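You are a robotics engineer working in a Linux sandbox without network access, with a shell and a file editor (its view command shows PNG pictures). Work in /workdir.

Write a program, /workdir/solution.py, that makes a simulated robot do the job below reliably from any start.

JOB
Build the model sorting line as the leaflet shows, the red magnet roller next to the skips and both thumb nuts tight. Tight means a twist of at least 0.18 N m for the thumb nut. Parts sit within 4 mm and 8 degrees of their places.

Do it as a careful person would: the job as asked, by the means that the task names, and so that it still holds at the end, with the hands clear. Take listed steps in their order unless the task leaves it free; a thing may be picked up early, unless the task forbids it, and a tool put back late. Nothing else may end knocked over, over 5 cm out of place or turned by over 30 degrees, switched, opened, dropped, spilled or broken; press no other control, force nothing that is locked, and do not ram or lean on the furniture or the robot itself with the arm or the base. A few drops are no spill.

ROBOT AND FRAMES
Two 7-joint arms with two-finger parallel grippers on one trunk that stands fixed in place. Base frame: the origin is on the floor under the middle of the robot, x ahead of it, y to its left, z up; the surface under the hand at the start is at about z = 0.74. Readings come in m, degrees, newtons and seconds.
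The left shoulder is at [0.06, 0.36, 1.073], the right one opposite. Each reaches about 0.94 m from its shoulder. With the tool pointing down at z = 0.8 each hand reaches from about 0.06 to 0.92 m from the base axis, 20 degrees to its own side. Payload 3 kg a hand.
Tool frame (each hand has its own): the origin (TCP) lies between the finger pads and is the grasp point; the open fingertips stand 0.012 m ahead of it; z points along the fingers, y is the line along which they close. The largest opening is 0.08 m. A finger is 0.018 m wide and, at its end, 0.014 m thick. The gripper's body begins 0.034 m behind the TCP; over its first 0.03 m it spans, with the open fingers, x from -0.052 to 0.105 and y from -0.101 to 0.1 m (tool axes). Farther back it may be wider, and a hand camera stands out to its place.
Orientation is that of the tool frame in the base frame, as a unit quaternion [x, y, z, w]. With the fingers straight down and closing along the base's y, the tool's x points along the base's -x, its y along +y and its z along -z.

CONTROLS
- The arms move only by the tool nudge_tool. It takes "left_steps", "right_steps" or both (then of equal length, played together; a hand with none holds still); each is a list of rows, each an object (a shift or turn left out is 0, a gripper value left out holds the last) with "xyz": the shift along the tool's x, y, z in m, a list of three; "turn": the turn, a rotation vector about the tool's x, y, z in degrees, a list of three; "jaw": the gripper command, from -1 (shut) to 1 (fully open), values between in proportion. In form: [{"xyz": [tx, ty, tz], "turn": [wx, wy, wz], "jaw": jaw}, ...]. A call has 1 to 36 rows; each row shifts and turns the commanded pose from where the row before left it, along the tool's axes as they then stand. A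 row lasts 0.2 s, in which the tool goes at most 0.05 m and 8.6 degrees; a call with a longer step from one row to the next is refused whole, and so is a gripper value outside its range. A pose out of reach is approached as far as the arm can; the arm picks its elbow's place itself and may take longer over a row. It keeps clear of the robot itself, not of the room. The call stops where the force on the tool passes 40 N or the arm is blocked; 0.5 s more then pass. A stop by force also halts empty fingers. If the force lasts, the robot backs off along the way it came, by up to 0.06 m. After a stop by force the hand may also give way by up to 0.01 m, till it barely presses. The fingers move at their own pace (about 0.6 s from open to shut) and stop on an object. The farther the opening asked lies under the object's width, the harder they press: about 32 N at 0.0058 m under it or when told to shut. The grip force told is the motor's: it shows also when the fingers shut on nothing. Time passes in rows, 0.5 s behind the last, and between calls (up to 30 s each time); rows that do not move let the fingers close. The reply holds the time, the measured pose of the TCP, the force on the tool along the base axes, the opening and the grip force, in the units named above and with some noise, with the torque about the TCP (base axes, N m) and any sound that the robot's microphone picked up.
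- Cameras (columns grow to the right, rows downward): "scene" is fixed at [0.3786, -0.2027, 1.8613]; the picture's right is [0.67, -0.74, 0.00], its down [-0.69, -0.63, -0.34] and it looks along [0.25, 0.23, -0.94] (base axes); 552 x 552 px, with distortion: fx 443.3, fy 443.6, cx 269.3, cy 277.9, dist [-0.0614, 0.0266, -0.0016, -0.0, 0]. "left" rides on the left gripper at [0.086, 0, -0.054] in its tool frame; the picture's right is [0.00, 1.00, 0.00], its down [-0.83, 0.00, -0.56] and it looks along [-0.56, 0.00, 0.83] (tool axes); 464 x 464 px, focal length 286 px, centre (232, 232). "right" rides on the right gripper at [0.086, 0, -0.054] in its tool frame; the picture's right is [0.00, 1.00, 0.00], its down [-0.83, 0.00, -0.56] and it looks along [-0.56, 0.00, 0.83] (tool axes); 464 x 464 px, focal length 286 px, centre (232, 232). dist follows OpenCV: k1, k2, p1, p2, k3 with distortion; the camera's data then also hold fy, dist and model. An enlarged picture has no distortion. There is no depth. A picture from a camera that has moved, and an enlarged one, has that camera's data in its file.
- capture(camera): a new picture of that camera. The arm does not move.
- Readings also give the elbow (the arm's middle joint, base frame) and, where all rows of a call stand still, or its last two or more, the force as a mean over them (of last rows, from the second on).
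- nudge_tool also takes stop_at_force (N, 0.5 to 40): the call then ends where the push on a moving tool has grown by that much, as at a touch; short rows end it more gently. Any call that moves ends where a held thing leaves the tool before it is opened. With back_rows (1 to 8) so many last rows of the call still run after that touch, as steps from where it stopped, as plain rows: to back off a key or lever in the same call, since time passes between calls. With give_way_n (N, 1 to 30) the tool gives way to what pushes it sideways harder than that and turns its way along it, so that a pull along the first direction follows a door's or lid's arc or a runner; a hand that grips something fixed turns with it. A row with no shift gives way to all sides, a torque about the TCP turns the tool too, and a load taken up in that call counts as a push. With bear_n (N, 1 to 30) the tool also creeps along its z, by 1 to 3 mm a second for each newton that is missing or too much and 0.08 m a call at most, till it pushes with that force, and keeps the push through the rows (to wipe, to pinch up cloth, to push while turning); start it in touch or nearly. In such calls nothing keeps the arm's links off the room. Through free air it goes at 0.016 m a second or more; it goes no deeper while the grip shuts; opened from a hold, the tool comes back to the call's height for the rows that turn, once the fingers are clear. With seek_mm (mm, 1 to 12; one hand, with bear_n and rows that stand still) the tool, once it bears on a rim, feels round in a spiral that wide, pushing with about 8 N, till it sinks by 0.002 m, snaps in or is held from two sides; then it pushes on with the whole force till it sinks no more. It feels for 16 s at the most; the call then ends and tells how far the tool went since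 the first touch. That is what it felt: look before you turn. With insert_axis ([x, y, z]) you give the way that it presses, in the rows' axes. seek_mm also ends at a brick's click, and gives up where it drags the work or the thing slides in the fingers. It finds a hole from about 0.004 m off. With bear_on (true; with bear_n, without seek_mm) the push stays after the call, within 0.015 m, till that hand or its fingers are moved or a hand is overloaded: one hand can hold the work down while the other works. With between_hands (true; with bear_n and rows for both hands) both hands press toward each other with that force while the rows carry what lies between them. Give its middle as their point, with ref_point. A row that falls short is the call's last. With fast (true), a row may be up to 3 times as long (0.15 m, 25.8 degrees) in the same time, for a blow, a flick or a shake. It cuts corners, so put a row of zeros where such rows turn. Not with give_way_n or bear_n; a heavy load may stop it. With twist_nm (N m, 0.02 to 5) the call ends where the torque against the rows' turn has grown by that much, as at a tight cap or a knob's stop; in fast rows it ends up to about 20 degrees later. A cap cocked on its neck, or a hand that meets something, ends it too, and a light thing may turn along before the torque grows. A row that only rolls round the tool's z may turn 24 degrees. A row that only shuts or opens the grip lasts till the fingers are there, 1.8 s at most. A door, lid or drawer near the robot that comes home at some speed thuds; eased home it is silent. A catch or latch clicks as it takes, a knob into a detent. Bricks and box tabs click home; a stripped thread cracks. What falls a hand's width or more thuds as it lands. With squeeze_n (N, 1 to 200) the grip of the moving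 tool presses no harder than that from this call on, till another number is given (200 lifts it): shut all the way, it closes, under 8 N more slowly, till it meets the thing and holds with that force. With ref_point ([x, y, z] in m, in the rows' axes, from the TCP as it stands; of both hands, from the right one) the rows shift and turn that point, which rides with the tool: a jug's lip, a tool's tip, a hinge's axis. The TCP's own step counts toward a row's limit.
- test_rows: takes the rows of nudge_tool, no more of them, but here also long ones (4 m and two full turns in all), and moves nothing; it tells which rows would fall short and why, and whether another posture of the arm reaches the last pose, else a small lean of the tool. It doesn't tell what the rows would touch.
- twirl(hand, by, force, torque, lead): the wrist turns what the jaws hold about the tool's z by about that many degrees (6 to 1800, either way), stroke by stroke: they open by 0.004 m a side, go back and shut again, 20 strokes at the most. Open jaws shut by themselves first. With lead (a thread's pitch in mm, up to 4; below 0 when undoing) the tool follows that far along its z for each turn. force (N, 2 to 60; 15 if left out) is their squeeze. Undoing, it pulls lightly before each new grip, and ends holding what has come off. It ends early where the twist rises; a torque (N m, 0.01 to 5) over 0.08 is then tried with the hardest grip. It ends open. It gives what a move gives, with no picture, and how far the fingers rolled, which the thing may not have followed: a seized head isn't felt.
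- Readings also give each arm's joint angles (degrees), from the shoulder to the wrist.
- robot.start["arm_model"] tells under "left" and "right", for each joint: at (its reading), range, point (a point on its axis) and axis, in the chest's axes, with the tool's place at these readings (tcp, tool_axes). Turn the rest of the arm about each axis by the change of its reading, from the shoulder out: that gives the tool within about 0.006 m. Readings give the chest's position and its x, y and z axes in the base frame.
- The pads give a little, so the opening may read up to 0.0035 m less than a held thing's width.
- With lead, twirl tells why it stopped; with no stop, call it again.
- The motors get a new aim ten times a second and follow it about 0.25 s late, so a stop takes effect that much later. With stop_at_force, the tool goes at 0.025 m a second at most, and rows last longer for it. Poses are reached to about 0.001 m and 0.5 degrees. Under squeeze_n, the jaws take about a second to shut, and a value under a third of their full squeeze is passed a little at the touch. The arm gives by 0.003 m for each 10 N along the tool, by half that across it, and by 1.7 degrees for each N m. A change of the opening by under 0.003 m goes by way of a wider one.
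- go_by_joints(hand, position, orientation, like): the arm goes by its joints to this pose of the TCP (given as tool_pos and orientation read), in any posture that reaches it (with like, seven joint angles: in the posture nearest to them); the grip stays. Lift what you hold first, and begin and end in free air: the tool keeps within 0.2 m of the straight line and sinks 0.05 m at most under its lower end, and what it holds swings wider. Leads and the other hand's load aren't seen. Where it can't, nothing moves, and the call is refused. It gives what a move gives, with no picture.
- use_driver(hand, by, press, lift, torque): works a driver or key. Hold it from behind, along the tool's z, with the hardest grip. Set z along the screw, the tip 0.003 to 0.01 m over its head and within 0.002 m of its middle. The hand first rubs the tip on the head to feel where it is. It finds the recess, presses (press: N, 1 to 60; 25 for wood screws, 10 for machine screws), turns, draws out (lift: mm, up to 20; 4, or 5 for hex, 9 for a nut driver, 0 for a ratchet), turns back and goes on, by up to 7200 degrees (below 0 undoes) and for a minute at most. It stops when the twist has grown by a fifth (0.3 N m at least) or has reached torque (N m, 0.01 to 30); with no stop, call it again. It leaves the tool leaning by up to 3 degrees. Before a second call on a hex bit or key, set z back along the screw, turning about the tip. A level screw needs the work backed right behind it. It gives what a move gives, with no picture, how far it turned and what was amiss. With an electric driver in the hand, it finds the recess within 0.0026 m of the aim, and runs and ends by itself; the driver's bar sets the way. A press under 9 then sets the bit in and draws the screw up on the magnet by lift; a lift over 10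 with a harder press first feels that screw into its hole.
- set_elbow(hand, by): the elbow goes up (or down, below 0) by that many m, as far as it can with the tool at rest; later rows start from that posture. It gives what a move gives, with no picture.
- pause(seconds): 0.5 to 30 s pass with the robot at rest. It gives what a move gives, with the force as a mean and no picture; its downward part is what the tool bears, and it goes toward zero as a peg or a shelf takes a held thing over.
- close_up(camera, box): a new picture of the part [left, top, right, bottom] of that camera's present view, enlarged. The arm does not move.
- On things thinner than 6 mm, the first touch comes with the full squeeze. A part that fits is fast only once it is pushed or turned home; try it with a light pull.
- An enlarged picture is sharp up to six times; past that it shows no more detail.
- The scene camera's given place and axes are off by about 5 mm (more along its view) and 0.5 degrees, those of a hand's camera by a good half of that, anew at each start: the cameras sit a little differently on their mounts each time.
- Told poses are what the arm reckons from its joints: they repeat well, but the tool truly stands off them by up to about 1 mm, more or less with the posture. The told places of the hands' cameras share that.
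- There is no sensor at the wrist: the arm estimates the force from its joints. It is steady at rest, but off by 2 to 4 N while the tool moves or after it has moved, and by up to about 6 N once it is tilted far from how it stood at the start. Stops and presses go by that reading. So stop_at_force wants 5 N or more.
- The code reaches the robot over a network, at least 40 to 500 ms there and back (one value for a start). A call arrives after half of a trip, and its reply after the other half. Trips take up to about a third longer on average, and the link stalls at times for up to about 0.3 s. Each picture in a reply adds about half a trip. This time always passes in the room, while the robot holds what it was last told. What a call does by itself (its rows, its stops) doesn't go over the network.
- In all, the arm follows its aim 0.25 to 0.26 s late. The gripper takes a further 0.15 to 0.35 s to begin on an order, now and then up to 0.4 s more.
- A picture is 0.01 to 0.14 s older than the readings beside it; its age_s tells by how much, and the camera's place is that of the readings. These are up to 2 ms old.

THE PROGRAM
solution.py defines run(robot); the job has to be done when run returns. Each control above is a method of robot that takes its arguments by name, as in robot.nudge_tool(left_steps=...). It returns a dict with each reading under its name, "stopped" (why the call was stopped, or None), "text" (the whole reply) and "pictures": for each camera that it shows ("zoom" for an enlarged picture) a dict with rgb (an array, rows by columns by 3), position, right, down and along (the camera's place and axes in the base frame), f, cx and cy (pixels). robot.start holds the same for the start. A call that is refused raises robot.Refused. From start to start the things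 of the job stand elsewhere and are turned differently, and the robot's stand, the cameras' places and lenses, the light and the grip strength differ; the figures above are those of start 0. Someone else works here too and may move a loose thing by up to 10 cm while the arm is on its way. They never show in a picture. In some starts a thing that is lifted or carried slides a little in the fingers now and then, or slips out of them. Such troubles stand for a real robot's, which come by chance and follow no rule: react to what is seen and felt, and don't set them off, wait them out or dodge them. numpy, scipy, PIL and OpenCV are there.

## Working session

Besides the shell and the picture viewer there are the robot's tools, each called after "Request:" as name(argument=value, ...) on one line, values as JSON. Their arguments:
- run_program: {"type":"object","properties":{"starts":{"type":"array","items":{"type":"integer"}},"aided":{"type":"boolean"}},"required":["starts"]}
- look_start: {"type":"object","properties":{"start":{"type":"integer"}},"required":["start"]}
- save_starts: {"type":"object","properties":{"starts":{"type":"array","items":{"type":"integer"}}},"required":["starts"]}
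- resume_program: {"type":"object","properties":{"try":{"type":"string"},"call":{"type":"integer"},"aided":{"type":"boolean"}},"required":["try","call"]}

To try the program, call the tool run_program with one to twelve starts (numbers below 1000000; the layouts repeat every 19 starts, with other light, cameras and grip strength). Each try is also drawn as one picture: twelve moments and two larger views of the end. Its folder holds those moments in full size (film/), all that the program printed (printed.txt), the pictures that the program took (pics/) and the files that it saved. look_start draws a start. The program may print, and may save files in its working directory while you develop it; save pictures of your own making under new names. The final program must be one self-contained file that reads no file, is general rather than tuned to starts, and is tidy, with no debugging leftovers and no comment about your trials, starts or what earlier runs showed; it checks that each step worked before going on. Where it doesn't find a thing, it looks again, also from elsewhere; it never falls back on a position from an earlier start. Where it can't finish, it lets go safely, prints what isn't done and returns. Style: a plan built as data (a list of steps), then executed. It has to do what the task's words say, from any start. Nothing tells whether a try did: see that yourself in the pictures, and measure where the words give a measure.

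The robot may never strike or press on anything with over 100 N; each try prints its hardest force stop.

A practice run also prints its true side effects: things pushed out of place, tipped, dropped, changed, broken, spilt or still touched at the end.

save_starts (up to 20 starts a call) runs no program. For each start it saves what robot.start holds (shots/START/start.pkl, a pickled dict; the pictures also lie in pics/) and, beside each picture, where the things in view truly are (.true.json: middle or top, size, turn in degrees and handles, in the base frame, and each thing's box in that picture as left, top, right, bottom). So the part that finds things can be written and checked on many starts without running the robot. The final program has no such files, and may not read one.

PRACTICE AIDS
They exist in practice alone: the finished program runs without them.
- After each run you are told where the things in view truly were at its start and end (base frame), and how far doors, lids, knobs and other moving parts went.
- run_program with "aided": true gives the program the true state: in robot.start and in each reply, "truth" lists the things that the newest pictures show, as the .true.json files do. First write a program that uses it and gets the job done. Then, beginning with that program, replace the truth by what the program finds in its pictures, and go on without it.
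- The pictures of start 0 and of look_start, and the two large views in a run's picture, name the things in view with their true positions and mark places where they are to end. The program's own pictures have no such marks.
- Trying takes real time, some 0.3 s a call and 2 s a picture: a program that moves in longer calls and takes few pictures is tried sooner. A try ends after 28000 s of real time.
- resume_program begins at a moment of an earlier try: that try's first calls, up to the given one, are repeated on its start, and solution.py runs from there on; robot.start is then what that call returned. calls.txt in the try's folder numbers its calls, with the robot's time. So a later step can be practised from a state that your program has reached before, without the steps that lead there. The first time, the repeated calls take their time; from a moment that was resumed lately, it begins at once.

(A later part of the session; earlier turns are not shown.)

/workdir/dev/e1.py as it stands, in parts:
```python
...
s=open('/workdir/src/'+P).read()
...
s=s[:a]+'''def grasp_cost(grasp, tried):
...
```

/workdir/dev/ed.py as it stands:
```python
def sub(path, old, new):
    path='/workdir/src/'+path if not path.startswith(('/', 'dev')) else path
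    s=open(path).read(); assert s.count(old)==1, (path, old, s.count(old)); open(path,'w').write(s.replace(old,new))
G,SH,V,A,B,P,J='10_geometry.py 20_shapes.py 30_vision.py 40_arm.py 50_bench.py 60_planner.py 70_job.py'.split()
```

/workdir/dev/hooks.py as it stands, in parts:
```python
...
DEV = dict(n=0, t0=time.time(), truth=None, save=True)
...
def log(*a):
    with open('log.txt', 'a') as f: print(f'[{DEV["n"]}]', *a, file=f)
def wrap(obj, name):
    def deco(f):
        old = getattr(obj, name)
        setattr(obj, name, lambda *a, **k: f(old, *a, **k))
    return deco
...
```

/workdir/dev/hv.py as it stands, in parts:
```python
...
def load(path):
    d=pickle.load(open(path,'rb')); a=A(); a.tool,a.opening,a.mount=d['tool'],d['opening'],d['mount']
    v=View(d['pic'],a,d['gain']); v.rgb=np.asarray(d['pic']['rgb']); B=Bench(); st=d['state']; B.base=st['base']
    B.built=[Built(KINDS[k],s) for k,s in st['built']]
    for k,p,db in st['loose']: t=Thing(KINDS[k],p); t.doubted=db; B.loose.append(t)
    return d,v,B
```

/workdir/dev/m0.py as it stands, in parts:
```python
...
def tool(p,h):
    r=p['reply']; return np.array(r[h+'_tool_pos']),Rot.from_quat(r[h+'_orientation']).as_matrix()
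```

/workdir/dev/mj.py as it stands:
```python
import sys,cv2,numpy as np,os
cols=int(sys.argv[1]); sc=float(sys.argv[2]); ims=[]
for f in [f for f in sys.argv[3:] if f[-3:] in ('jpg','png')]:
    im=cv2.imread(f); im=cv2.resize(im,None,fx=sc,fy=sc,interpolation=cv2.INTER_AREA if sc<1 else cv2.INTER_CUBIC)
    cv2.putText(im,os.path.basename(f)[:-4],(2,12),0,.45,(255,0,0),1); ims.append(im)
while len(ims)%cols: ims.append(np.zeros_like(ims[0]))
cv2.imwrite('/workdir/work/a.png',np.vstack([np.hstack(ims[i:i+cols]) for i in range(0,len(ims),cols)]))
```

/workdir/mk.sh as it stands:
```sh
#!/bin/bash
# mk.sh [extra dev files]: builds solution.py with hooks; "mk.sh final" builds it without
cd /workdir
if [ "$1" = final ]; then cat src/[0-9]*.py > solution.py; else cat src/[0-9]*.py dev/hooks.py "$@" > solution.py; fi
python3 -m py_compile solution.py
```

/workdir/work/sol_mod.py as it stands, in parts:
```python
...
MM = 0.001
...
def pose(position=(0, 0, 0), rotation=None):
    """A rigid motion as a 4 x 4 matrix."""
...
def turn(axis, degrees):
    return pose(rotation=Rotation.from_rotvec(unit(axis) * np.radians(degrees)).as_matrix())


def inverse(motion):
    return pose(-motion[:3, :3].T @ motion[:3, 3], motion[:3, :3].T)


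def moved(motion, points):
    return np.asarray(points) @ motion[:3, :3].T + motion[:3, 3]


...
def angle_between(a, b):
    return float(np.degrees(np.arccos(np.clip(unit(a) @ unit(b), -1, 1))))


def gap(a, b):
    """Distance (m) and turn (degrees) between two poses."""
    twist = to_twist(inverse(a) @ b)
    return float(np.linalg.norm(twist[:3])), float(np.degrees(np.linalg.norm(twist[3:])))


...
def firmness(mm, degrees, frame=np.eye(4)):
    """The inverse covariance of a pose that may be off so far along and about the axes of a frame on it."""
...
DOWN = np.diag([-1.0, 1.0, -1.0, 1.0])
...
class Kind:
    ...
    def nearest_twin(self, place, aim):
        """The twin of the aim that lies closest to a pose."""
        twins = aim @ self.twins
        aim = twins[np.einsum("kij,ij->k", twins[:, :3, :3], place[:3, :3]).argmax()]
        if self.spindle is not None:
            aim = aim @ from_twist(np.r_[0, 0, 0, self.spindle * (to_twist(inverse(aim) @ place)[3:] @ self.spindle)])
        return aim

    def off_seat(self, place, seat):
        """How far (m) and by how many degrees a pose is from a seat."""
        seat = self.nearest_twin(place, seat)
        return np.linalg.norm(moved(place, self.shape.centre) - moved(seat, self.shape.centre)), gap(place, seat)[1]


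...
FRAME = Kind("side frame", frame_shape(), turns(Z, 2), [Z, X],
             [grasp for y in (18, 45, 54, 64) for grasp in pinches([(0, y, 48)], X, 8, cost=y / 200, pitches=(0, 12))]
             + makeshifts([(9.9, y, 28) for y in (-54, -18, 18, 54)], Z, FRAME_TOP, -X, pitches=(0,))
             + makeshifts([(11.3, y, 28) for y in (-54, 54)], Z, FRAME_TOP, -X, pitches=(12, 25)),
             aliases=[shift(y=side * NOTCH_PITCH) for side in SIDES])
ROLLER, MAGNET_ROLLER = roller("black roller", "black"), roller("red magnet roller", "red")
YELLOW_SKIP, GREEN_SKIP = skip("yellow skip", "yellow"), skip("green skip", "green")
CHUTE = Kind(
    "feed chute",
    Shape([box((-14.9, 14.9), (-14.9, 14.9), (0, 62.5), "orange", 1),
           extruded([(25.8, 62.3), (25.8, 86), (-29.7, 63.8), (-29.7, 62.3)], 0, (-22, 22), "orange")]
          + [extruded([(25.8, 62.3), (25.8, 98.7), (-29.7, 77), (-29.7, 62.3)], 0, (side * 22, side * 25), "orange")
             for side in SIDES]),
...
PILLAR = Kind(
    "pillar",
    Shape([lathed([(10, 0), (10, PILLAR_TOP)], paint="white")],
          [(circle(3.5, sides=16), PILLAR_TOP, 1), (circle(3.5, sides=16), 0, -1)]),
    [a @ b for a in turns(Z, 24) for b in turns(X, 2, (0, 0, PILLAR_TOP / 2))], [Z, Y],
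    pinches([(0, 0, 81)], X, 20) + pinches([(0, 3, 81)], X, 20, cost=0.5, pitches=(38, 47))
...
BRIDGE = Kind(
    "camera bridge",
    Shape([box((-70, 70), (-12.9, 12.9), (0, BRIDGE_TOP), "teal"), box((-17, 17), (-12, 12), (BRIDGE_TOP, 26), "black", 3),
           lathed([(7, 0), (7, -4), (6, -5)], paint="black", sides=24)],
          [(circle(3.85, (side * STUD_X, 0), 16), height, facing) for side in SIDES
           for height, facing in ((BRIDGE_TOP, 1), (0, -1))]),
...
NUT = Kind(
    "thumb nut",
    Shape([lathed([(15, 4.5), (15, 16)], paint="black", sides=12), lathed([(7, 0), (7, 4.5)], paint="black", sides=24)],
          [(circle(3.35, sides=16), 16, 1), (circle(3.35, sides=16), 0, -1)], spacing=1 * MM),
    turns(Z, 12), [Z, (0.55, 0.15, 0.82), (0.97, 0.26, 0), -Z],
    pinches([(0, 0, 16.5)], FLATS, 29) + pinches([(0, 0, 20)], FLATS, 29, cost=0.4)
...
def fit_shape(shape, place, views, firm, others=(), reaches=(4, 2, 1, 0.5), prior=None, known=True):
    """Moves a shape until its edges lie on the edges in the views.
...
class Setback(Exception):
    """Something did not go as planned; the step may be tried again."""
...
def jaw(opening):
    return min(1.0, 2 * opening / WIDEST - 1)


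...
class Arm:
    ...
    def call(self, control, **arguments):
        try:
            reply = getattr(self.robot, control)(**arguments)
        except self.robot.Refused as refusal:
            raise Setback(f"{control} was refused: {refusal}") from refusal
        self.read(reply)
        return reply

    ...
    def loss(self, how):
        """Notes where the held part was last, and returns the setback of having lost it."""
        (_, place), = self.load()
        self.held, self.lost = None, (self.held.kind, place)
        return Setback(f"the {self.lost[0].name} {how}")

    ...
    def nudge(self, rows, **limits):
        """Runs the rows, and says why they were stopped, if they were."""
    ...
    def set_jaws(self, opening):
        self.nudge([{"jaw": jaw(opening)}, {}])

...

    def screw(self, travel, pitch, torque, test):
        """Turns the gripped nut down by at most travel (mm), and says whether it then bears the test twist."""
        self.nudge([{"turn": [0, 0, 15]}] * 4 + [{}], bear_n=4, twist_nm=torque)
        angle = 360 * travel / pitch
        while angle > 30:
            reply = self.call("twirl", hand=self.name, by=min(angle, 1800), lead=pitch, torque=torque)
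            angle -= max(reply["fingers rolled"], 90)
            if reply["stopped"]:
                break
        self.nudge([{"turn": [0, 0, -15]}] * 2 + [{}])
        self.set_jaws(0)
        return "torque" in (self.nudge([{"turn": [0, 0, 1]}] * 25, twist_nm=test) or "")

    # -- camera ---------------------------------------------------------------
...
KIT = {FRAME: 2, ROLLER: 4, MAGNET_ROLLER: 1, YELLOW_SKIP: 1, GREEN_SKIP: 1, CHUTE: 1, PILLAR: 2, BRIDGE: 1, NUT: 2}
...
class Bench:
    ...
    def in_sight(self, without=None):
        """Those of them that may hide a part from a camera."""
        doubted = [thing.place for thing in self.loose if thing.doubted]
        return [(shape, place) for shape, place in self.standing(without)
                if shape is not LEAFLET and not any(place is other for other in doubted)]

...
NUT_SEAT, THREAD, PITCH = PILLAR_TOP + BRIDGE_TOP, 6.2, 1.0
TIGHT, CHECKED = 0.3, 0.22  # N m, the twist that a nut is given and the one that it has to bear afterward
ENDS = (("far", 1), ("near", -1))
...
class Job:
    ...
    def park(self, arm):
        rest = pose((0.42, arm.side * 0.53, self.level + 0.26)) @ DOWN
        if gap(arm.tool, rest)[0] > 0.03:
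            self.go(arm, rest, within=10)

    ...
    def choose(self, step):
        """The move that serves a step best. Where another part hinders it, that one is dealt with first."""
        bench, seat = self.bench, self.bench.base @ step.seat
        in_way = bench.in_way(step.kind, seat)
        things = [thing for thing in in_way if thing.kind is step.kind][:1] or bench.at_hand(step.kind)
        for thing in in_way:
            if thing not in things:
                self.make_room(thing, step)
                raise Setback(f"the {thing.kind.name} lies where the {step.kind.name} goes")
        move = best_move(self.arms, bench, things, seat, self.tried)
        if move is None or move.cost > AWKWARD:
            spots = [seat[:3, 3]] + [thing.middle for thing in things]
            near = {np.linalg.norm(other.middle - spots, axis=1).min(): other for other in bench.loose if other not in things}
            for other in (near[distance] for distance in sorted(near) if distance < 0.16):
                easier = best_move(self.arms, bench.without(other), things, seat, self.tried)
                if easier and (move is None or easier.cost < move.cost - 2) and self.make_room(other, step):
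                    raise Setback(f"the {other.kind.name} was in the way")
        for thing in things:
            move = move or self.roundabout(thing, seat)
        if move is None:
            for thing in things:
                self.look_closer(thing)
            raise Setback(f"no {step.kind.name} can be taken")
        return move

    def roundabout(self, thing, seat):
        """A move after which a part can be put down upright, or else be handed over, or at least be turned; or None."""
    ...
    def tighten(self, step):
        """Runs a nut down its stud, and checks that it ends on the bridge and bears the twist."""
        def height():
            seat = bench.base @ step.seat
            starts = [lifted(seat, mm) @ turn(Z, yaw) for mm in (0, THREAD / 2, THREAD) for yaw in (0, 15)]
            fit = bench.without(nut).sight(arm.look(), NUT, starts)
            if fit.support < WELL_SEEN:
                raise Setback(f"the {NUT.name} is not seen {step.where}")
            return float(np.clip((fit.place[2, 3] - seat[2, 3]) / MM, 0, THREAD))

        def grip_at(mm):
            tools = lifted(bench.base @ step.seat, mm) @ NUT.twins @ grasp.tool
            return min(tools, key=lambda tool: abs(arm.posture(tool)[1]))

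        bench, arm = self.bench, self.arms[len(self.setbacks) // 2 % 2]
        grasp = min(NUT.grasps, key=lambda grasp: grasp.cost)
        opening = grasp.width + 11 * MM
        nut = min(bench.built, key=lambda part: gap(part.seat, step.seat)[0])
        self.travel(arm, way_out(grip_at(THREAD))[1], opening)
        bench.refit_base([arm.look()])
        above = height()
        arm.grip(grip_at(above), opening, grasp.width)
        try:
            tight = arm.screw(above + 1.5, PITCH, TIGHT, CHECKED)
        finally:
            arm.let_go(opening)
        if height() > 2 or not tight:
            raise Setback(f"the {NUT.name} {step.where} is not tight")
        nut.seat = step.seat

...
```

```bash
cd /workdir && python3 - <<'EOF'
import sys; sys.path.insert(0,'dev')
from ed import *
sub(A, '''    def screw(self, travel, pitch, torque, test):
        """Turns the gripped nut down by at most travel (mm), and says whether it then bears the test twist."""
        self.nudge([{"turn": [0, 0, 15]}] * 4 + [{}], bear_n=4, twist_nm=torque)
        angle = 360 * travel / pitch
        while angle > 30:
            reply = self.call("twirl", hand=self.name, by=min(angle, 1800), lead=pitch, torque=torque)
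            angle -= max(reply["fingers rolled"], 90)
            if reply["stopped"]:
                break
        self.nudge([{"turn": [0, 0, -15]}] * 2 + [{}])
        self.set_jaws(0)
        return "torque" in (self.nudge([{"turn": [0, 0, 1]}] * 25, twist_nm=test) or "")
''', '''    def screw(self, travel, pitch, torque):
        """Turns a nut down by at most travel (mm) with the hardest grip; says whether the twist rose to the torque."""
        angle = 360 * travel / pitch
        while angle > 30:
            reply = self.call("twirl", hand=self.name, by=min(angle, 1800), lead=pitch, torque=torque, force=60)
            if reply["stopped"]:
                return "torque asked" in reply["stopped"]
            angle -= max(reply["fingers rolled"], 90)
        return False
''')
sub(J, "TIGHT, CHECKED = 0.3, 0.22 ", "TIGHT, CHECKED = 0.35, 0.28 ")
sub(J, '''            tight = arm.screw(above + 1.5, PITCH, TIGHT, CHECKED)
''', '''            arm.nudge([{"turn": [0, 0, 15]}] * 4 + [{}], bear_n=4, twist_nm=TIGHT)  # catches the thread
            arm.screw(above + 1.5, PITCH, TIGHT)
            tight = arm.screw(0.5, PITCH, CHECKED)
''')
sub(SH, '''        """How far (m) and by how many degrees a pose is from a seat."""
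        seat = self.nearest_twin(place, seat)
        return np.linalg.norm(moved(place, self.shape.centre) - moved(seat, self.shape.centre)), gap(place, seat)[1]
''', '''        """How far (m) and by how many degrees a pose is from a seat; a nut may be turned in any way about its stud."""
        seat = self.nearest_twin(place, seat)
        angle = angle_between(place[:3, 2], seat[:3, 2]) if self is NUT else gap(place, seat)[1]
        return np.linalg.norm(moved(place, self.shape.centre) - moved(seat, self.shape.centre)), angle
''')
EOF
grep -n -B22 -A25 "SETBACK" runs/025_start60/log.txt | cut -c1-230 | head -70; ls runs/025_start60/dbg | head -60 | tr '\n' ' '
```

```text
2-[14] left mount [ 2.62 -1.1  -2.7   0.31 -0.23  0.08] base [600.22  32.71 764.33  -0.     0.    -0.01] 0.94
3-[24] scan left 5.4s 8 pics +side frame [178.43 292.16  14.63] tilt 0; +side frame [122.35 292.16  14.84] tilt 0; +red magnet roller [ 25.33 331.77  -2.77] tilt 0; +black roller [ 25.22 211.35  -2.32] tilt 0; +black roller [ 25.2
4-[34] scan right 4.4s 8 pics +yellow skip [  62.21 -238.79    5.18] tilt 0; +green skip [ 121.87 -141.43    5.27] tilt 1; +pillar [ 166.07 -352.84   27.55] tilt 0; +pillar [ 165.24 -292.65   27.51] tilt 0; +camera bridge [-103.42
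5-[37] scan right 1.2s 2 pics +feed chute [ 161.28 -419.29   26.4 ] tilt 0
6-[37] TAKE left side frame [178.43 292.16  14.63] grasp [ 0. 18. 48.] x [ 0. -1.  0.] z [ 0.  0. -1.] cost 0.5 cpu 16 real 108 sim 48.7
7-[40] examine side frame off [0.43 1.13 2.27] 1.3 support 0.99
8-[43]   glide off [-0.27  0.21 -0.28] [ 0.35  0.24 -0.11] dF [-0.9 -0.6  1.1] 
9-[46] held side frame change(tool) [-0.71  0.08  0.64  0.07 -1.06 -0.  ] support 0.99 opening 0.0078
10-[48] held side frame change(tool) [ 0.11 -0.   -0.12  0.13  0.29 -0.05] support 0.99 opening 0.0078
11-[48] base [ 0.25  0.67  0.15  0.11 -0.   -0.04] support 0.93
12-[50]   move 1 calls off [-0.35 -0.01 -0.31] [ 0.17  0.12 -0.06]
13-[51]   glide off [0.28 0.09 2.19] [ 0.42 -0.12  0.11] dF [-2.5  1.   4.3] 
14-[55] sight side frame off [0.6  1.08 2.6 ] 1.3 support 0.84
15-[55] TAKE left side frame [121.87 291.61  14.14] grasp [ 0. 18. 48.] x [ 0. -1.  0.] z [ 0.  0. -1.] cost 0.3 cpu 18 real 179 sim 84.3
16-[57] examine side frame off [0.3  0.88 1.15] 0.7 support 0.99
17-[60]   glide off [0.49 0.23 0.42] [-0.05 -0.04 -0.22] dF [1.3 0.9 0.8] 
18-[63] held side frame change(tool) [-1.17  0.08  0.33  0.24 -0.61 -0.03] support 0.98 opening 0.0078
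19-[65] held side frame change(tool) [ 1.04  0.03 -0.46 -0.    0.16 -0.02] support 0.96 opening 0.0078
20-[65] base [ 0.67  0.51  0.51  0.   -0.13 -0.03] support 0.85
21-[67]   move 1 calls off [-0.4  -0.23 -0.44] [0.04 0.04 0.25]
22-[68]   glide off [-0.04  0.13  2.26] [ 0.6  -0.04 -0.24] dF [0.1 1.2 4.2] 
23-[72] sight side frame off [0.34 2.12 3.61] 1.6 support 0.85
24:[72] SETBACK the side frame is not seen in the near slot
25-[72] TAKE left side frame [-33.65   9.12  21.61] grasp [ 0. 45. 48.] x [ 0. -1.  0.] z [ 0.  0. -1.] cost 0.4 cpu 21 real 236 sim 113.4
26-[74] examine side frame off [-0.09 -0.72  0.43] 0.3 support 0.86
27-[77]   glide off [-0.05  0.32  0.01] [ 0.29  0.19 -0.03] dF [-0.5  0.5 -0.4] 
28-[80] held side frame change(tool) [-1.36  0.12  2.49  0.69 -0.65 -0.03] support 0.95 opening 0.0075
29-[82] held side frame change(tool) [ 0.   -0.01 -0.01  0.03  0.02  0.01] support 0.93 opening 0.0075
30-[82] base [ 0.76  0.46  0.49 -0.02  0.09 -0.03] support 0.87
31-[84]   move 1 calls off [ 0.42 -0.13 -0.49] [-0.13  0.13 -0.1 ]
32-[85]   glide off [-0.21 -0.19  1.81] [ 1.   -0.03  0.23] dF [-0.5 -1.2  3.6] 
33-[89] sight side frame off [0.06 0.97 2.41] 1.8 support 0.84
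34-[89] TAKE left red magnet roller [ 24.42 331.33  -3.12] grasp [0.  0.  3.5] x [-1.  0.  0.] z [ 0.  0. -1.] cost 0.8 cpu 24 real 282 sim 136.5
35-[92] examine red magnet roller off [-0.16 -0.18  0.89] 0.3 support 0.93
36-[95]   glide off [0.04 0.39 0.45] [-0.11 -0.05 -0.02] dF [1.  0.6 1. ] 
37-[99] held red magnet roller change(tool) [-0.2   0.03  0.33 -0.12  0.06  0.08] support 0.86 opening 0.0184
38-[102] held red magnet roller change(tool) [ 0.22  0.01 -0.14 -0.07  0.16  0.01] support 0.8 opening 0.0184
39-[103] base [ 0.35  0.06  0.36 -0.12  0.12 -0.17] support 0.9
40-[105]   move 1 calls off [-0.37 -0.22 -0.02] [0.43 0.21 0.21]
41-[106]   glide off [ 0.02 -0.1   1.58] [-0.15  0.2  -0.25] dF [0.3 2.  4.4] 
42-[111] sight red magnet roller off [ 0.16 -0.78  0.54] 0.3 support 0.98
43-[111] TAKE left black roller [ 23.9  371.85  -2.56] grasp [0.  0.  3.5] x [-1.  0.  0.] z [ 0.  0. -1.] cost 1.2 cpu 29 real 344 sim 166.7
44-[114] examine black roller off [-0.11 -0.07  0.92] 0.3 support 0.96
45-[117]   glide off [-0.66  0.03 -0.13] [-0.23 -0.18  0.09] dF [ 0.7  0.2 -1.1] 
46-[121] held black roller change(tool) [-0.8   0.06 -0.73 -0.11  0.1   0.15] support 0.94 opening 0.0184
47-[124] held black roller change(tool) [ 0.05 -0.04 -0.07 -0.    0.14 -0.11] support 0.83 opening 0.0184
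48-[125] base [ 0.18  0.12  0.34 -0.03  0.1  -0.09] support 0.82
49-[128]   move 2 calls off [ 0.33 -0.22 -0.09] [ 0.03 -0.31  0.18]
001_7_calib.jpg 002_14_calib.jpg 003_18_found.jpg 003_18_found.pkl 004_19_found.jpg 004_19_found.pkl 005_20_found.jpg 005_20_found.pkl 006_21_found.jpg 006_21_found.pkl 007_22_found.jpg 007_22_found.pkl 008_23_found.jpg 008_23_found.pkl 009_24_found.jpg 009_24_found.pkl 010_24_scan.jpg 010_24_scan.pkl 011_28_found.jpg 011_28_found.pkl 012_29_found.jpg 012_29_found.pkl 013_30_found.jpg 013_30_found.pkl 014_31_found.jpg 014_31_found.pkl 015_32_found.jpg 015_32_found.pkl 016_33_found.jpg 016_33_found.pkl 017_34_found.jpg 017_34_found.pkl 018_34_scan.jpg 018_34_scan.pkl 019_37_found.jpg 019_37_found.pkl 020_37_scan.jpg 020_37_scan.pkl 021_40_examine.jpg 021_40_examine.pkl 022_46_held.jpg 022_46_held.pkl 023_48_held.jpg 023_48_held.pkl 024_48_base.jpg 024_48_base.pkl 025_55_sight.jpg 025_55_sight.pkl 026_57_examine.jpg 026_57_examine.pkl 027_63_held.jpg 027_63_held.pkl 028_65_held.jpg 028_65_held.pkl 029_65_base.jpg 029_65_base.pkl 030_72_sight.jpg 030_72_sight.pkl 031_74_examine.jpg 031_74_examine.pkl 
```

```bash
cd /workdir && grep -n -B14 -A22 "SETBACK" runs/025_start75/log.txt | cut -c1-260 | head -90; grep -h "magnet" runs/025_start75/log.txt | cut -c1-400 | head -3
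```

```text
16-[59] TAKE left side frame [121.98 292.45  14.98] grasp [ 0. 18. 48.] x [ 0. -1.  0.] z [ 0.  0. -1.] cost 0.2 cpu 22 real 213 sim 105.8
17-[61] examine side frame off [0.03 0.26 1.1 ] 0.8 support 0.99
18-[64]   glide off [ 0.44 -0.09  0.26] [ 0.06  0.12 -0.37] dF [-1.8 -1.4 -0.7] 
19-[67] held side frame change(tool) [-0.17  0.05  0.66  0.24 -0.77 -0.21] support 0.93 opening 0.0076
20-[69] held side frame change(tool) [ 0.03 -0.02  0.11  0.01 -0.09  0.02] support 0.99 opening 0.0076
21-[69] base [ 0.31  0.35  0.18  0.2  -0.12 -0.04] support 0.85
22-[72]   move 2 calls off [ 0.77 -0.05 -0.08] [-0.16 -0.2  -0.05]
23-[73]   glide off [0.45 0.05 1.92] [-0.    0.29 -0.05] dF [-0.4 -2.   2. ] 
24-[77] sight side frame off [ 0.21 -2.34 -1.59] 1.5 support 0.86
25-[77] TAKE left red magnet roller [ 26.11 331.52  -5.74] grasp [0. 0. 5.] x [-1.  0.  0.] z [ 0.  0. -1.] cost 1.2 cpu 39 real 292 sim 138.7
26-[80] examine red magnet roller off [-0.82 -0.27  2.08] 1.1 support 0.96
27-[83]   glide off [-0.63  0.36  0.21] [ 0.23 -0.02 -0.06] dF [0.5 0.6 2.7] 
28-[87] held red magnet roller change(tool) [-0.51  0.03 -0.27 -0.07  0.05 -0.02] support 0.83 opening 0.0187
29-[89]   glide off [ 0.06 -0.89  7.7 ] [-0.16  0.17  0.25] dF [ 0.4  1.2 -0.4] stopped in row 9 
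30:[92] SETBACK the red magnet roller could not go in as it was held
31-[95] scan right 0.2s 1 pics ?red magnet roller [-149.49 -119.04  -12.91] tilt 0
32-[96] examine red magnet roller off [ 1.52  0.   -1.75] 1.0 support 0.98
33-[96] TAKE right red magnet roller [-147.97 -119.04  -12.42] grasp [6.  0.  3.5] x [-1.  0.  0.] z [ 0.  0. -1.] cost 0.1 cpu 41 real 365 sim 193.5
34-[99] examine red magnet roller off [-0.89 -0.08 -1.91] 0.4 support 0.99
35-[102]   glide off [-0.09  0.65  0.34] [-0.12 -0.15 -0.2 ] dF [ 1.1 -1.2 -0.4] 
36-[106] held red magnet roller change(tool) [ 0.49 -0.07  1.43  0.06  0.84 -0.27] support 0.78 opening 0.0187
37-[109] held red magnet roller change(tool) [ 0.34  0.07 -0.24 -0.03  0.56 -0.02] support 0.77 opening 0.0187
38-[110] base [ 0.24 -0.02  0.29  0.09  0.1  -0.12] support 0.9
39-[112]   move 1 calls off [-0.04  0.09  0.22] [-0.23  0.03  0.06]
40-[113]   glide off [0.15 0.37 1.72] [-0.23  0.03  0.06] dF [ 1.7 -0.3  4.1] 
41-[118] sight red magnet roller off [ 1.26  0.13 -1.31] 1.6 support 0.94
42-[118] TAKE left black roller [ 24.58 371.42  -3.14] grasp [0.  0.  3.5] x [-1.  0.  0.] z [ 0.  0. -1.] cost 1.2 cpu 49 real 431 sim 224.6
43-[122] examine black roller off [ 0.36 -0.31  0.06] 0.4 support 0.97
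44-[125]   glide off [-0.03  0.81  0.12] [-0.   -0.12 -0.28] dF [-2.5  0.3 -1.4] 
45-[129] held black roller change(tool) [-0.04  0.02 -0.83 -0.09 -0.08 -0.16] support 0.93 opening 0.0184
46-[132] held black roller change(tool) [ 0.14 -0.04 -0.12  0.03  0.21 -0.11] support 0.87 opening 0.0184
47-[133] base [ 0.13 -0.23  0.05 -0.02  0.19 -0.22] support 0.75
48-[135]   move 1 calls off [-0.45  0.42 -0.14] [-0.04 -0.17 -0.21]
49-[136]   glide off [ 0.85 -0.08  1.86] [-0.15 -0.06 -0.21] dF [ 0.3 -1.4  1.9] 
50-[141] sight black roller off [ 0.16 -0.24  1.16] 0.8 support 0.91
51-[141] TAKE right black roller [ 24.52 251.46  -2.3 ] grasp [6.  0.  3.5] x [1. 0. 0.] z [ 0.  0. -1.] cost 2.0 cpu 56 real 503 sim 267.3
52-[145] examine black roller off [ 0.03 -0.22  0.04] 0.0 support 0.92
--
64-[177] held black roller change(tool) [ 0.13  0.   -0.12 -0.05  0.21  0.  ] support 0.9 opening 0.0187
65-[178] base [ 0.36 -1.36 -0.15  0.09 -0.02  0.08] support 0.78
66-[180]   move 1 calls off [ 0.05  0.75 -0.41] [ 0.04  0.33 -0.08]
67-[181]   glide off [0.13 0.33 2.19] [ 0.27 -0.13 -0.08] dF [-0.2  0.9  3.2] 
68-[186] sight black roller off [-0.31  0.65  0.97] 0.6 support 1.0
69-[186] TAKE left black roller [ 25.58 292.55  -2.44] grasp [0.  0.  3.5] x [-1.  0.  0.] z [ 0.  0. -1.] cost 1.2 cpu 70 real 681 sim 350.7
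70-[190] examine black roller off [ 0.07 -0.38 -0.1 ] 0.2 support 0.96
71-[193]   glide off [ 0.45 -0.08  0.32] [-0.12  0.02 -0.37] dF [-0.4 -0.4  0. ] 
72-[197] held black roller change(tool) [ 0.18  0.01 -0.03 -0.07 -0.06 -0.25] support 0.91 opening 0.0184
73-[200] held black roller change(tool) [ 0.08  0.   -0.12 -0.07  0.25  0.05] support 0.87 opening 0.0184
74-[201] base [ 0.42 -1.55  0.24 -0.14  0.16 -0.05] support 0.84
75-[204]   move 2 calls off [-0.13  0.38  0.68] [ 0.17 -0.43  0.36]
76-[205]   glide off [ 0.68 -0.12  1.58] [-0.06  0.25 -0.22] dF [-4.   0.4  3.5] 
77-[210] sight black roller off [ 0.27 -0.15  0.06] 0.4 support 0.95
78:[210] SETBACK the feed chute was in the way
79-[210] TAKE right feed chute [  44.06 -213.19   34.59] grasp [ 0.  2. 79.] x [ 0. -1.  0.] z [ 0.  0. -1.] cost 0.4 cpu 74 real 768 sim 394.5
80-[214] examine feed chute off [ 0.4  -0.59 -1.76] 0.4 support 0.95
81-[217]   glide off [-0.51  0.25 -0.13] [ 0.08 -0.05 -0.37] dF [-0.1 -0.1 -0.1] 
82-[221] held feed chute change(tool) [ 0.35 -0.09  1.38 -0.12  0.16 -0.18] support 0.79 opening 0.0497
83-[224] held feed chute change(tool) [-0.15  0.02  0.29 -0.04  0.13  0.01] support 0.96 opening 0.0497
84-[225] base [ 0.52 -1.19 -0.23  0.08  0.16 -0.03] support 0.95
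85-[227]   move 1 calls off [ 0.85  0.37 -0.02] [-0.29  0.08  0.09]
86-[228]   glide off [-0.32 -0.02  1.68] [-0.21 -0.    0.09] dF [-0.3 -4.   4.3] 
87-[233] sight feed chute off [-0.17 -0.45  0.8 ] 0.8 support 0.96
88-[233] TAKE right yellow skip [  78.98 -291.5     6.05] grasp [ 0.   20.65 37.  ] x [1. 0. 0.] z [ 0.  0. -1.] cost 0.5 cpu 77 real 857 sim 437.4
89-[236] examine yellow skip off [ 0.45 -0.9  -1.42] 0.3 support 0.94
90-[239]   glide off [ 0.93 -0.47 -0.19] [ 0.16  0.   -0.05] dF [ 1.2 -0.3 -0.6] 
91-[243] held yellow skip change(tool) [ 0.93 -0.19  0.84 -0.46  0.21 -0.17] support 0.89 opening 0.0022
92-[246] held yellow skip change(tool) [ 0.31 -0.04 -0.37  0.44  0.11 -0.05] support 0.88 opening 0.0022
93-[247] base [-1.2  -1.68  0.39 -0.01  0.06  0.24] support 0.89
94-[249]   move 1 calls off [ 0.18 -0.23 -0.04] [ 0.03 -0.08 -0.26]
95-[250]   glide off [0.58 0.07 1.16] [ 0.03 -0.19  0.2 ] dF [0.6 0.3 3.2] 
96-[255] sight yellow skip off [ 1.42  0.08 -0.64] 0.7 support 0.91
97-[255] TAKE right green skip [ 128.15 -116.04    6.03] grasp [ 0.   20.65 37.  ] x [1. 0. 0.] z [ 0.  0. -1.] cost 0.5 cpu 80 real 928 sim 471.1
98-[258] examine green skip off [ 0.08 -0.48 -2.14] 0.4 support 0.81
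99-[261]   glide off [ 0.3   0.3  -0.43] [-0.18  0.09 -0.02] dF [-1.8  0.5  0.1] 
100-[265] held green skip change(tool) [-0.37 -0.25  1.6   0.14  0.13  0.03] support 0.87 opening 0.0022
[25] scan left 6.3s 9 pics +side frame [178.81 291.83  14.74] tilt 0; +side frame [122.68 291.83  14.79] tilt 0; +red magnet roller [ 26.68 331.87  -4.33] tilt 1; +black roller [ 25.58 251.13  -2.39] tilt 0; +black roller [ 25.49 211.12  -2.25] tilt 0; +black roller [ 25.59 371.36  -2.32] tilt 1; +black roller [ 25.55 291.22  -2.15] tilt 0
[77] TAKE left red magnet roller [ 26.11 331.52  -5.74] grasp [0. 0. 5.] x [-1.  0.  0.] z [ 0.  0. -1.] cost 1.2 cpu 39 real 292 sim 138.7
[80] examine red magnet roller off [-0.82 -0.27  2.08] 1.1 support 0.96
```

```bash
cd /workdir && python3 dev/mj.py 2 1.3 runs/025_start60/dbg/030_72_sight.jpg runs/025_start60/dbg/031_74_examine.jpg; grep -h "sight side frame" runs/025_*/log.txt | cut -c1-100
```

```text
[62] sight side frame off [-0.25 -0.74 -0.89] 0.6 support 0.89
[88] sight side frame off [0.06 0.07 1.26] 0.9 support 0.91
[55] sight side frame off [0.6  1.08 2.6 ] 1.3 support 0.84
[72] sight side frame off [0.34 2.12 3.61] 1.6 support 0.85
[89] sight side frame off [0.06 0.97 2.41] 1.8 support 0.84
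[61] sight side frame off [0.45 0.51 1.31] 1.0 support 0.94
[78] sight side frame off [-0.18 -0.16  0.8 ] 1.0 support 0.98
[54] sight side frame off [-0.2   0.1   0.71] 1.1 support 0.83
[73] sight side frame off [-1.26  0.4   1.19] 0.7 support 0.79
[55] sight side frame off [0.1  0.25 0.31] 0.6 support 0.99
[72] sight side frame off [-0.09  0.14  0.67] 0.8 support 1.0
[62] sight side frame off [0.15 1.15 1.28] 1.1 support 0.99
[81] sight side frame off [0.35 1.01 1.67] 1.1 support 0.99
[63] sight side frame off [0.9  0.4  1.65] 1.1 support 0.99
[80] sight side frame off [0.64 0.41 1.27] 1.2 support 0.98
[64] sight side frame off [-0.36  0.45  1.03] 0.2 support 0.95
[82] sight side frame off [-0.07 -0.15  1.39] 1.0 support 0.97
[59] sight side frame off [-0.11  0.26  1.41] 0.9 support 0.97
[77] sight side frame off [ 0.21 -2.34 -1.59] 1.5 support 0.86
[61] sight side frame off [ 0.33 -2.12 -1.8 ] 0.9 support 0.95
[80] sight side frame off [-1.02 -2.76 -1.63] 0.5 support 0.87
[63] sight side frame off [0.41 0.87 1.18] 1.1 support 0.99
[80] sight side frame off [-0.59  0.88  1.44] 1.3 support 0.99
[64] sight side frame off [0.53 0.76 0.63] 0.4 support 0.97
[81] sight side frame off [-0.09  0.45  0.65] 0.6 support 1.0
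```

View /workdir/work/a.png

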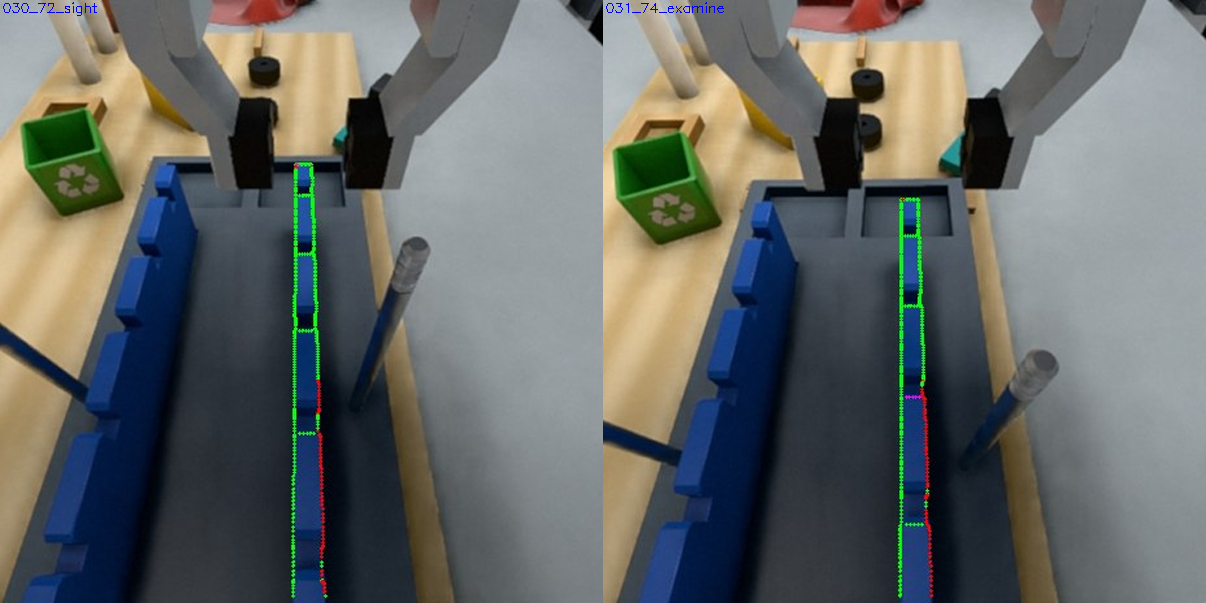

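```bash
cd /workdir && export OMP_NUM_THREADS=1 OPENBLAS_NUM_THREADS=1 && cat dev/hv.py && cat > dev/t_conf.py <<'EOF'
import sys,glob; sys.path.insert(0,'dev')
from hv import *
K={k.name:k for k in KIT}
rows={}
for f in sorted(glob.glob('runs/025_*/dbg/*_sight.pkl')):
    d,view,bench=load(f); kind=K[d['kind']]; starts=d['starts']
    if len(starts)!=3: continue
    out=[]
    for slack in (2.5,1.2):
        firm=firmness(slack,slack,pose(kind.shape.centre)); others=bench.in_sight()
        fits=[fit_shape(kind.shape,s,[view],firm,others) for s in starts+[starts[0]@a for a in kind.aliases]]
        best=max(range(len(fits)),key=lambda i:fits[i].evidence+(5*MM if i==0 and slack<2 else 0))
        dist,ang=kind.off_seat(fits[best].place,starts[0]); out+= [dist*1e3,ang,fits[best].support]
    rows.setdefault(kind.name,[]).append(out)
for k,v in rows.items():
    v=np.array(v); print(k,len(v),'max',v.max(0)[[0,1,3,4]].round(1),'mean',v.mean(0)[[0,1,3,4]].round(1),'min support',v.min(0)[[2,5]].round(2))
EOF
./mk.sh && time python3 dev/t_conf.py; grep -B2 -A3 "slipped" runs/02[0-5]*/log.txt | grep -E "TAKE|slipped|scan|held" | cut -c1-200 | head -60
```

```text
from dv import *
KINDS={k.name:k for k in KIT}
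class A: pass
def load(path):
    d=pickle.load(open(path,'rb')); a=A(); a.tool,a.opening,a.mount=d['tool'],d['opening'],d['mount']
    v=View(d['pic'],a,d['gain']); v.rgb=np.asarray(d['pic']['rgb']); B=Bench(); st=d['state']; B.base=st['base']
    B.built=[Built(KINDS[k],s) for k,s in st['built']]
    for k,p,db in st['loose']: t=Thing(KINDS[k],p); t.doubted=db; B.loose.append(t)
    return d,v,B
side frame 25 max [4.2 1.8 4.1 1.3] mean [1.7 1.  1.1 0.7] min support [0.79 0.84]
red magnet roller 12 max [1.8 1.6 1.3 0.7] mean [0.8 0.6 0.7 0.4] min support [0.92 0.91]
black roller 48 max [1.7 0.8 1.6 0.9] mean [0.8 0.4 0.7 0.3] min support [0.91 0.89]
yellow skip 12 max [1.7 1.  1.7 0.9] mean [1.1 0.6 1.  0.5] min support [0.83 0.83]
green skip 12 max [1.6 1.  1.4 1. ] mean [0.9 0.6 0.8 0.6] min support [0.77 0.77]
feed chute 12 max [1.2 1.2 1.1 0.9] mean [0.9 0.9 0.7 0.7] min support [0.77 0.77]
pillar 24 max [2.6 1.2 1.8 0.5] mean [1.5 0.4 1.  0.2] min support [0.79 0.78]
camera bridge 12 max [2.5 4.6 2.4 1. ] mean [1.5 0.7 1.4 0.4] min support [0.82 0.89]
thumb nut 25 max [1.  0.6 0.9 0.5] mean [0.5 0.3 0.4 0.3] min support [0.83 0.83]
runs/022_start40/log.txt:[45] SETBACK the side frame slipped out of the fingers
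runs/022_start40/log.txt-[49] scan left 1.1s 3 pics +side frame [178.18 289.97  18.81] tilt 3; +side frame [122.06 292.33  14.77] tilt 0
runs/022_start40/log.txt-[49] TAKE left side frame [122.06 292.33  14.77] grasp [ 0. 18. 48.] x [ 0. -1.  0.] z [ 0.  0. -1.] cpu 17 real 126 sim 70.8
runs/022_start47/log.txt-[46] held side frame change(tool) [ 0.07  0.05  1.61 -0.27 -1.36 -0.04] support 0.95 opening 0.0078
runs/022_start47/log.txt-[47]   reply nudge_tool {} | stopped in row 9 (left hand): the held thing left the tool; the commanded pose is now the measured one | left joints allow a turn about the tool's
runs/022_start47/log.txt:[47] SETBACK the side frame slipped out of the fingers
runs/023_start50/log.txt-[266] held pillar change(tool) [-0.67 -0.14  2.86  0.11  0.28 -0.19] support 0.99 opening 0.0189
runs/023_start50/log.txt-[267]   reply nudge_tool {} | stopped in row 17 (right hand): the held thing left the tool; the commanded pose is now the measured one | right joints allow a turn about the to
runs/023_start50/log.txt:[267] SETBACK the pillar slipped out of the fingers
runs/023_start50/log.txt-[270] scan right 0.5s 2 pics +pillar [ 100.19 -132.63   27.55] tilt 0
runs/023_start50/log.txt-[270] TAKE right pillar [ 163.57 -291.98   26.2 ] grasp [ 0.  0. 81.] x [0. 1. 0.] z [ 0.  0. -1.] cost 0.2 cpu 60 real 794 sim 415.8
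runs/023_start50/log.txt-[329] held camera bridge change(tool) [ 0.4  -0.02 -0.68 -0.33 -8.43 -0.13] support 0.85 opening 0.0334
runs/023_start50/log.txt:[330] SETBACK the camera bridge slipped out of the fingers
runs/023_start50/log.txt-[333] scan right 1.4s 2 pics +camera bridge [  90.07 -261.6    -1.98] tilt 93
runs/023_start50/log.txt-[333] TAKE right camera bridge [  90.07 -261.6    -1.98] grasp [ 0.    7.93 23.23] x [ 0.    0.68 -0.73] z [ 0.   -0.73 -0.68] cost 5.2 cpu 69 real 983 sim 516.2
runs/023_start50/log.txt:[383] SETBACK the thumb nut slipped out of the fingers
runs/023_start50/log.txt-[385] scan right 0.2s 1 pics ?thumb nut [ -69.69 -211.93   -6.98] tilt 0
runs/023_start50/log.txt-[386] TAKE right thumb nut [ -69.33 -211.93   -6.97] grasp [ 0.   0.  16.5] x [-0.97 -0.26  0.  ] z [ 0.  0. -1.] cost 0.1 cpu 75 real 1095 sim 599.1
runs/023_start55/log.txt:[73] SETBACK the side frame slipped out of the fingers
runs/023_start55/log.txt-[75] scan left 0.3s 1 pics ?side frame [178.37 289.91  18.71] tilt 3
runs/023_start55/log.txt-[76] TAKE left side frame [178.38 290.01  18.86] grasp [ 0. 18. 48.] x [ 0. -1.  0.] z [ 0.  0. -1.] cost 0.5 cpu 25 real 247 sim 125.0
runs/023_start58/log.txt-[48] held side frame change(tool) [-0.44  0.1   0.61  0.15 -0.3   0.03] support 0.98 opening 0.0076
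runs/023_start58/log.txt:[49] SETBACK the side frame slipped out of the fingers
runs/023_start58/log.txt-[51] scan left 0.3s 1 pics ?side frame [178.67 289.51  18.91] tilt 3
runs/023_start58/log.txt-[51] TAKE left side frame [122.41 292.88  15.95] grasp [ 0. 18. 48.] x [ 0. -1.  0.] z [ 0.  0. -1.] cost 0.5 cpu 20 real 170 sim 81.8
runs/023_start59/log.txt:[213] SETBACK the green skip slipped out of the fingers
runs/023_start59/log.txt-[216] scan right 1.0s 2 pics +green skip [  80.54 -217.04    5.04] tilt 0
runs/023_start59/log.txt-[216] TAKE right green skip [  80.54 -217.04    5.04] grasp [ 0.   20.65 37.  ] x [1. 0. 0.] z [ 0.  0. -1.] cost 0.3 cpu 54 real 654 sim 324.7
runs/023_start68/log.txt:[200] SETBACK the yellow skip slipped out of the fingers
runs/023_start68/log.txt-[202] scan right 0.3s 1 pics ?yellow skip [  66.38 -305.38    5.65] tilt 1
runs/023_start68/log.txt-[203] TAKE right yellow skip [  66.53 -305.31    5.52] grasp [25.6  0.  37. ] x [0. 1. 0.] z [ 0.  0. -1.] cost 1.2 cpu 55 real 647 sim 325.9
runs/023_start68/log.txt:[315] SETBACK the pillar slipped out of the fingers
runs/023_start68/log.txt-[317] scan right 0.3s 1 pics ?pillar [ 161.99 -292.9    29.43] tilt 0
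runs/023_start68/log.txt-[318] TAKE right pillar [ 162.3  -292.9    29.32] grasp [ 0.  0. 81.] x [0. 1. 0.] z [ 0.  0. -1.] cost 0.7 cpu 76 real 979 sim 507.2
runs/025_start57/log.txt:[69] SETBACK the side frame slipped out of the fingers
runs/025_start57/log.txt-[71] scan left 1.4s 1 pics +side frame [174.76 291.2   16.52] tilt 19
runs/025_start57/log.txt-[71] TAKE left side frame [174.76 291.2   16.52] grasp [ 0. 45. 48.] x [ 0. -1.  0.] z [ 0.  0. -1.] cost 1.0 cpu 21 real 241 sim 116.5
runs/025_start63/log.txt-[286] held pillar change(tool) [-0.09 -0.17  1.16 -0.12  0.05  0.13] support 0.97 opening 0.0191
runs/025_start63/log.txt-[287]   reply nudge_tool {} | stopped in row 15 (right hand): the held thing left the tool; the commanded pose is now the measured one | right joints allow a turn about the to
runs/025_start63/log.txt:[287] SETBACK the pillar slipped out of the fingers
runs/025_start63/log.txt-[290] scan right 0.5s 2 pics +pillar [  76.67 -205.61   27.73] tilt 0
runs/025_start63/log.txt-[290] TAKE right pillar [  76.67 -205.61   27.73] grasp [ 0.  0. 81.] x [0. 1. 0.] z [ 0.  0. -1.] cost 1.2 cpu 63 real 1029 sim 511.4
runs/025_start64/log.txt-[270] held pillar change(tool) [-0.06  0.01 -0.41  0.17 -0.16  0.16] support 0.98 opening 0.0191
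runs/025_start64/log.txt-[271]   reply nudge_tool {} | stopped in row 14 (right hand): the held thing left the tool; the commanded pose is now the measured one | right joints allow a turn about the to
runs/025_start64/log.txt:[271] SETBACK the pillar slipped out of the fingers
runs/025_start64/log.txt-[274] scan right 0.4s 2 pics +pillar [ 123.51 -211.19   27.54] tilt 0
runs/025_start64/log.txt-[274] TAKE right pillar [ 165.39 -291.44   27.95] grasp [ 0.  0. 81.] x [0. 1. 0.] z [ 0.  0. -1.] cost 1.2 cpu 60 real 980 sim 491.9
runs/025_start64/log.txt-[381] held thumb nut change(tool) [-0.83  0.04 -0.09  0.22  0.03  0.05] support 0.81 opening 0.0292
runs/025_start64/log.txt-[382]   reply nudge_tool {} | stopped in row 10 (right hand): the held thing left the tool; the commanded pose is now the measured one | right joints allow a turn about the to
runs/025_start64/log.txt:[382] SETBACK the thumb nut slipped out of the fingers
runs/025_start64/log.txt-[388] scan right 0.6s 2 pics +thumb nut [-111.97 -227.27  -15.  ] tilt 0
runs/025_start64/log.txt-[388] TAKE right thumb nut [-111.97 -227.27  -15.  ] grasp [ 0.   0.  16.5] x [-0.97 -0.26  0.  ] z [ 0.  0. -1.] cost 1.1 cpu 70 real 1365 sim 692.6
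real	1m2.047s
user	1m1.063s
sys	0m0.604s
```

```bash
cd /workdir && python3 - <<'EOF'
import sys; sys.path.insert(0,'dev')
from ed import *
sub(J, '''        for thing in things:
            move = move or self.roundabout(thing, seat)
''', '''        for thing in things if self.setbacks else ():
            move = move or self.roundabout(thing, seat)
''')
sub(J, '''raise Setback(f"no {step.kind.name} can be taken")''', '''raise Setback(f"no {step.kind.name} can be taken as it was seen to lie")''')
sub(J, '''        rest = pose((0.42, arm.side * 0.53, self.level + 0.26)) @ DOWN
''', '''        rest = pose((0.42, arm.side * 0.53, self.level + 0.26)) @ turn(Z, -arm.side * 55) @ DOWN
''')
EOF
cat > dev/drop.py <<'EOF'

DEV['cap'] = 1000
@wrap(Job, 'aim')
def _(old, s, arm, step):
    if 'rng' not in DEV: DEV['rng'] = np.random.default_rng(int(abs(s.bench.first_base[:3, 3].sum()) * 1e7)); DEV['dropped'] = set()
    key = (step.kind.name, step.where)
    odds = {FRAME: 0.3, ROLLER: 0.12, MAGNET_ROLLER: 0.3, YELLOW_SKIP: 0.35, GREEN_SKIP: 0.35, CHUTE: 0.4, PILLAR: 0.3, BRIDGE: 0.45, NUT: 0.35}[step.kind]
    if key not in DEV['dropped']:
        DEV['dropped'].add(key); DEV['drop'] = DEV['rng'].random() < odds
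    try: return old(s, arm, step)
    finally: DEV['drop'] = False
@wrap(Arm, 'nudge')
def _(old, s, rows, **limits):
    if DEV.get('drop') and s.held and len(rows) > 8:
        DEV['drop'] = False; k = int(len(rows) * DEV['rng'].uniform(0.3, 0.9)); rows = [dict(r) for r in rows[:min(k, 35)]]
        rows[-3]['jaw'] = jaw(s.held.grasp.width + 0.012)
        s.call('nudge_tool', **{f'{s.name}_steps': rows}); log('FORCED DROP', s.held.kind.name, 'over', moved(inverse(DEV['job'].bench.base), s.tool[:3, 3]) * 1e3)
        s.call('nudge_tool', **{f'{s.name}_steps': [{'jaw': -1}, {}]})
        if s.opening < max(s.held.grasp.width - 6 * MM, s.held.grasp.width / 3): raise s.loss('slipped out of the fingers')
        raise Setback('drop failed')
    return old(s, rows, **limits)
for _n in ('put_down', 'hand_over', 'make_room', 'roundabout'):
    @wrap(Job, _n)
    def _(old, s, *a, _n=_n, **k):
        t0 = time.process_time(); log('>>', _n, k); r = old(s, *a, **k); log('<<', _n, bool(r), f'{time.process_time() - t0:.1f}s'); return r
EOF
./mk.sh dev/drop.py
```

```text
(no output)
```

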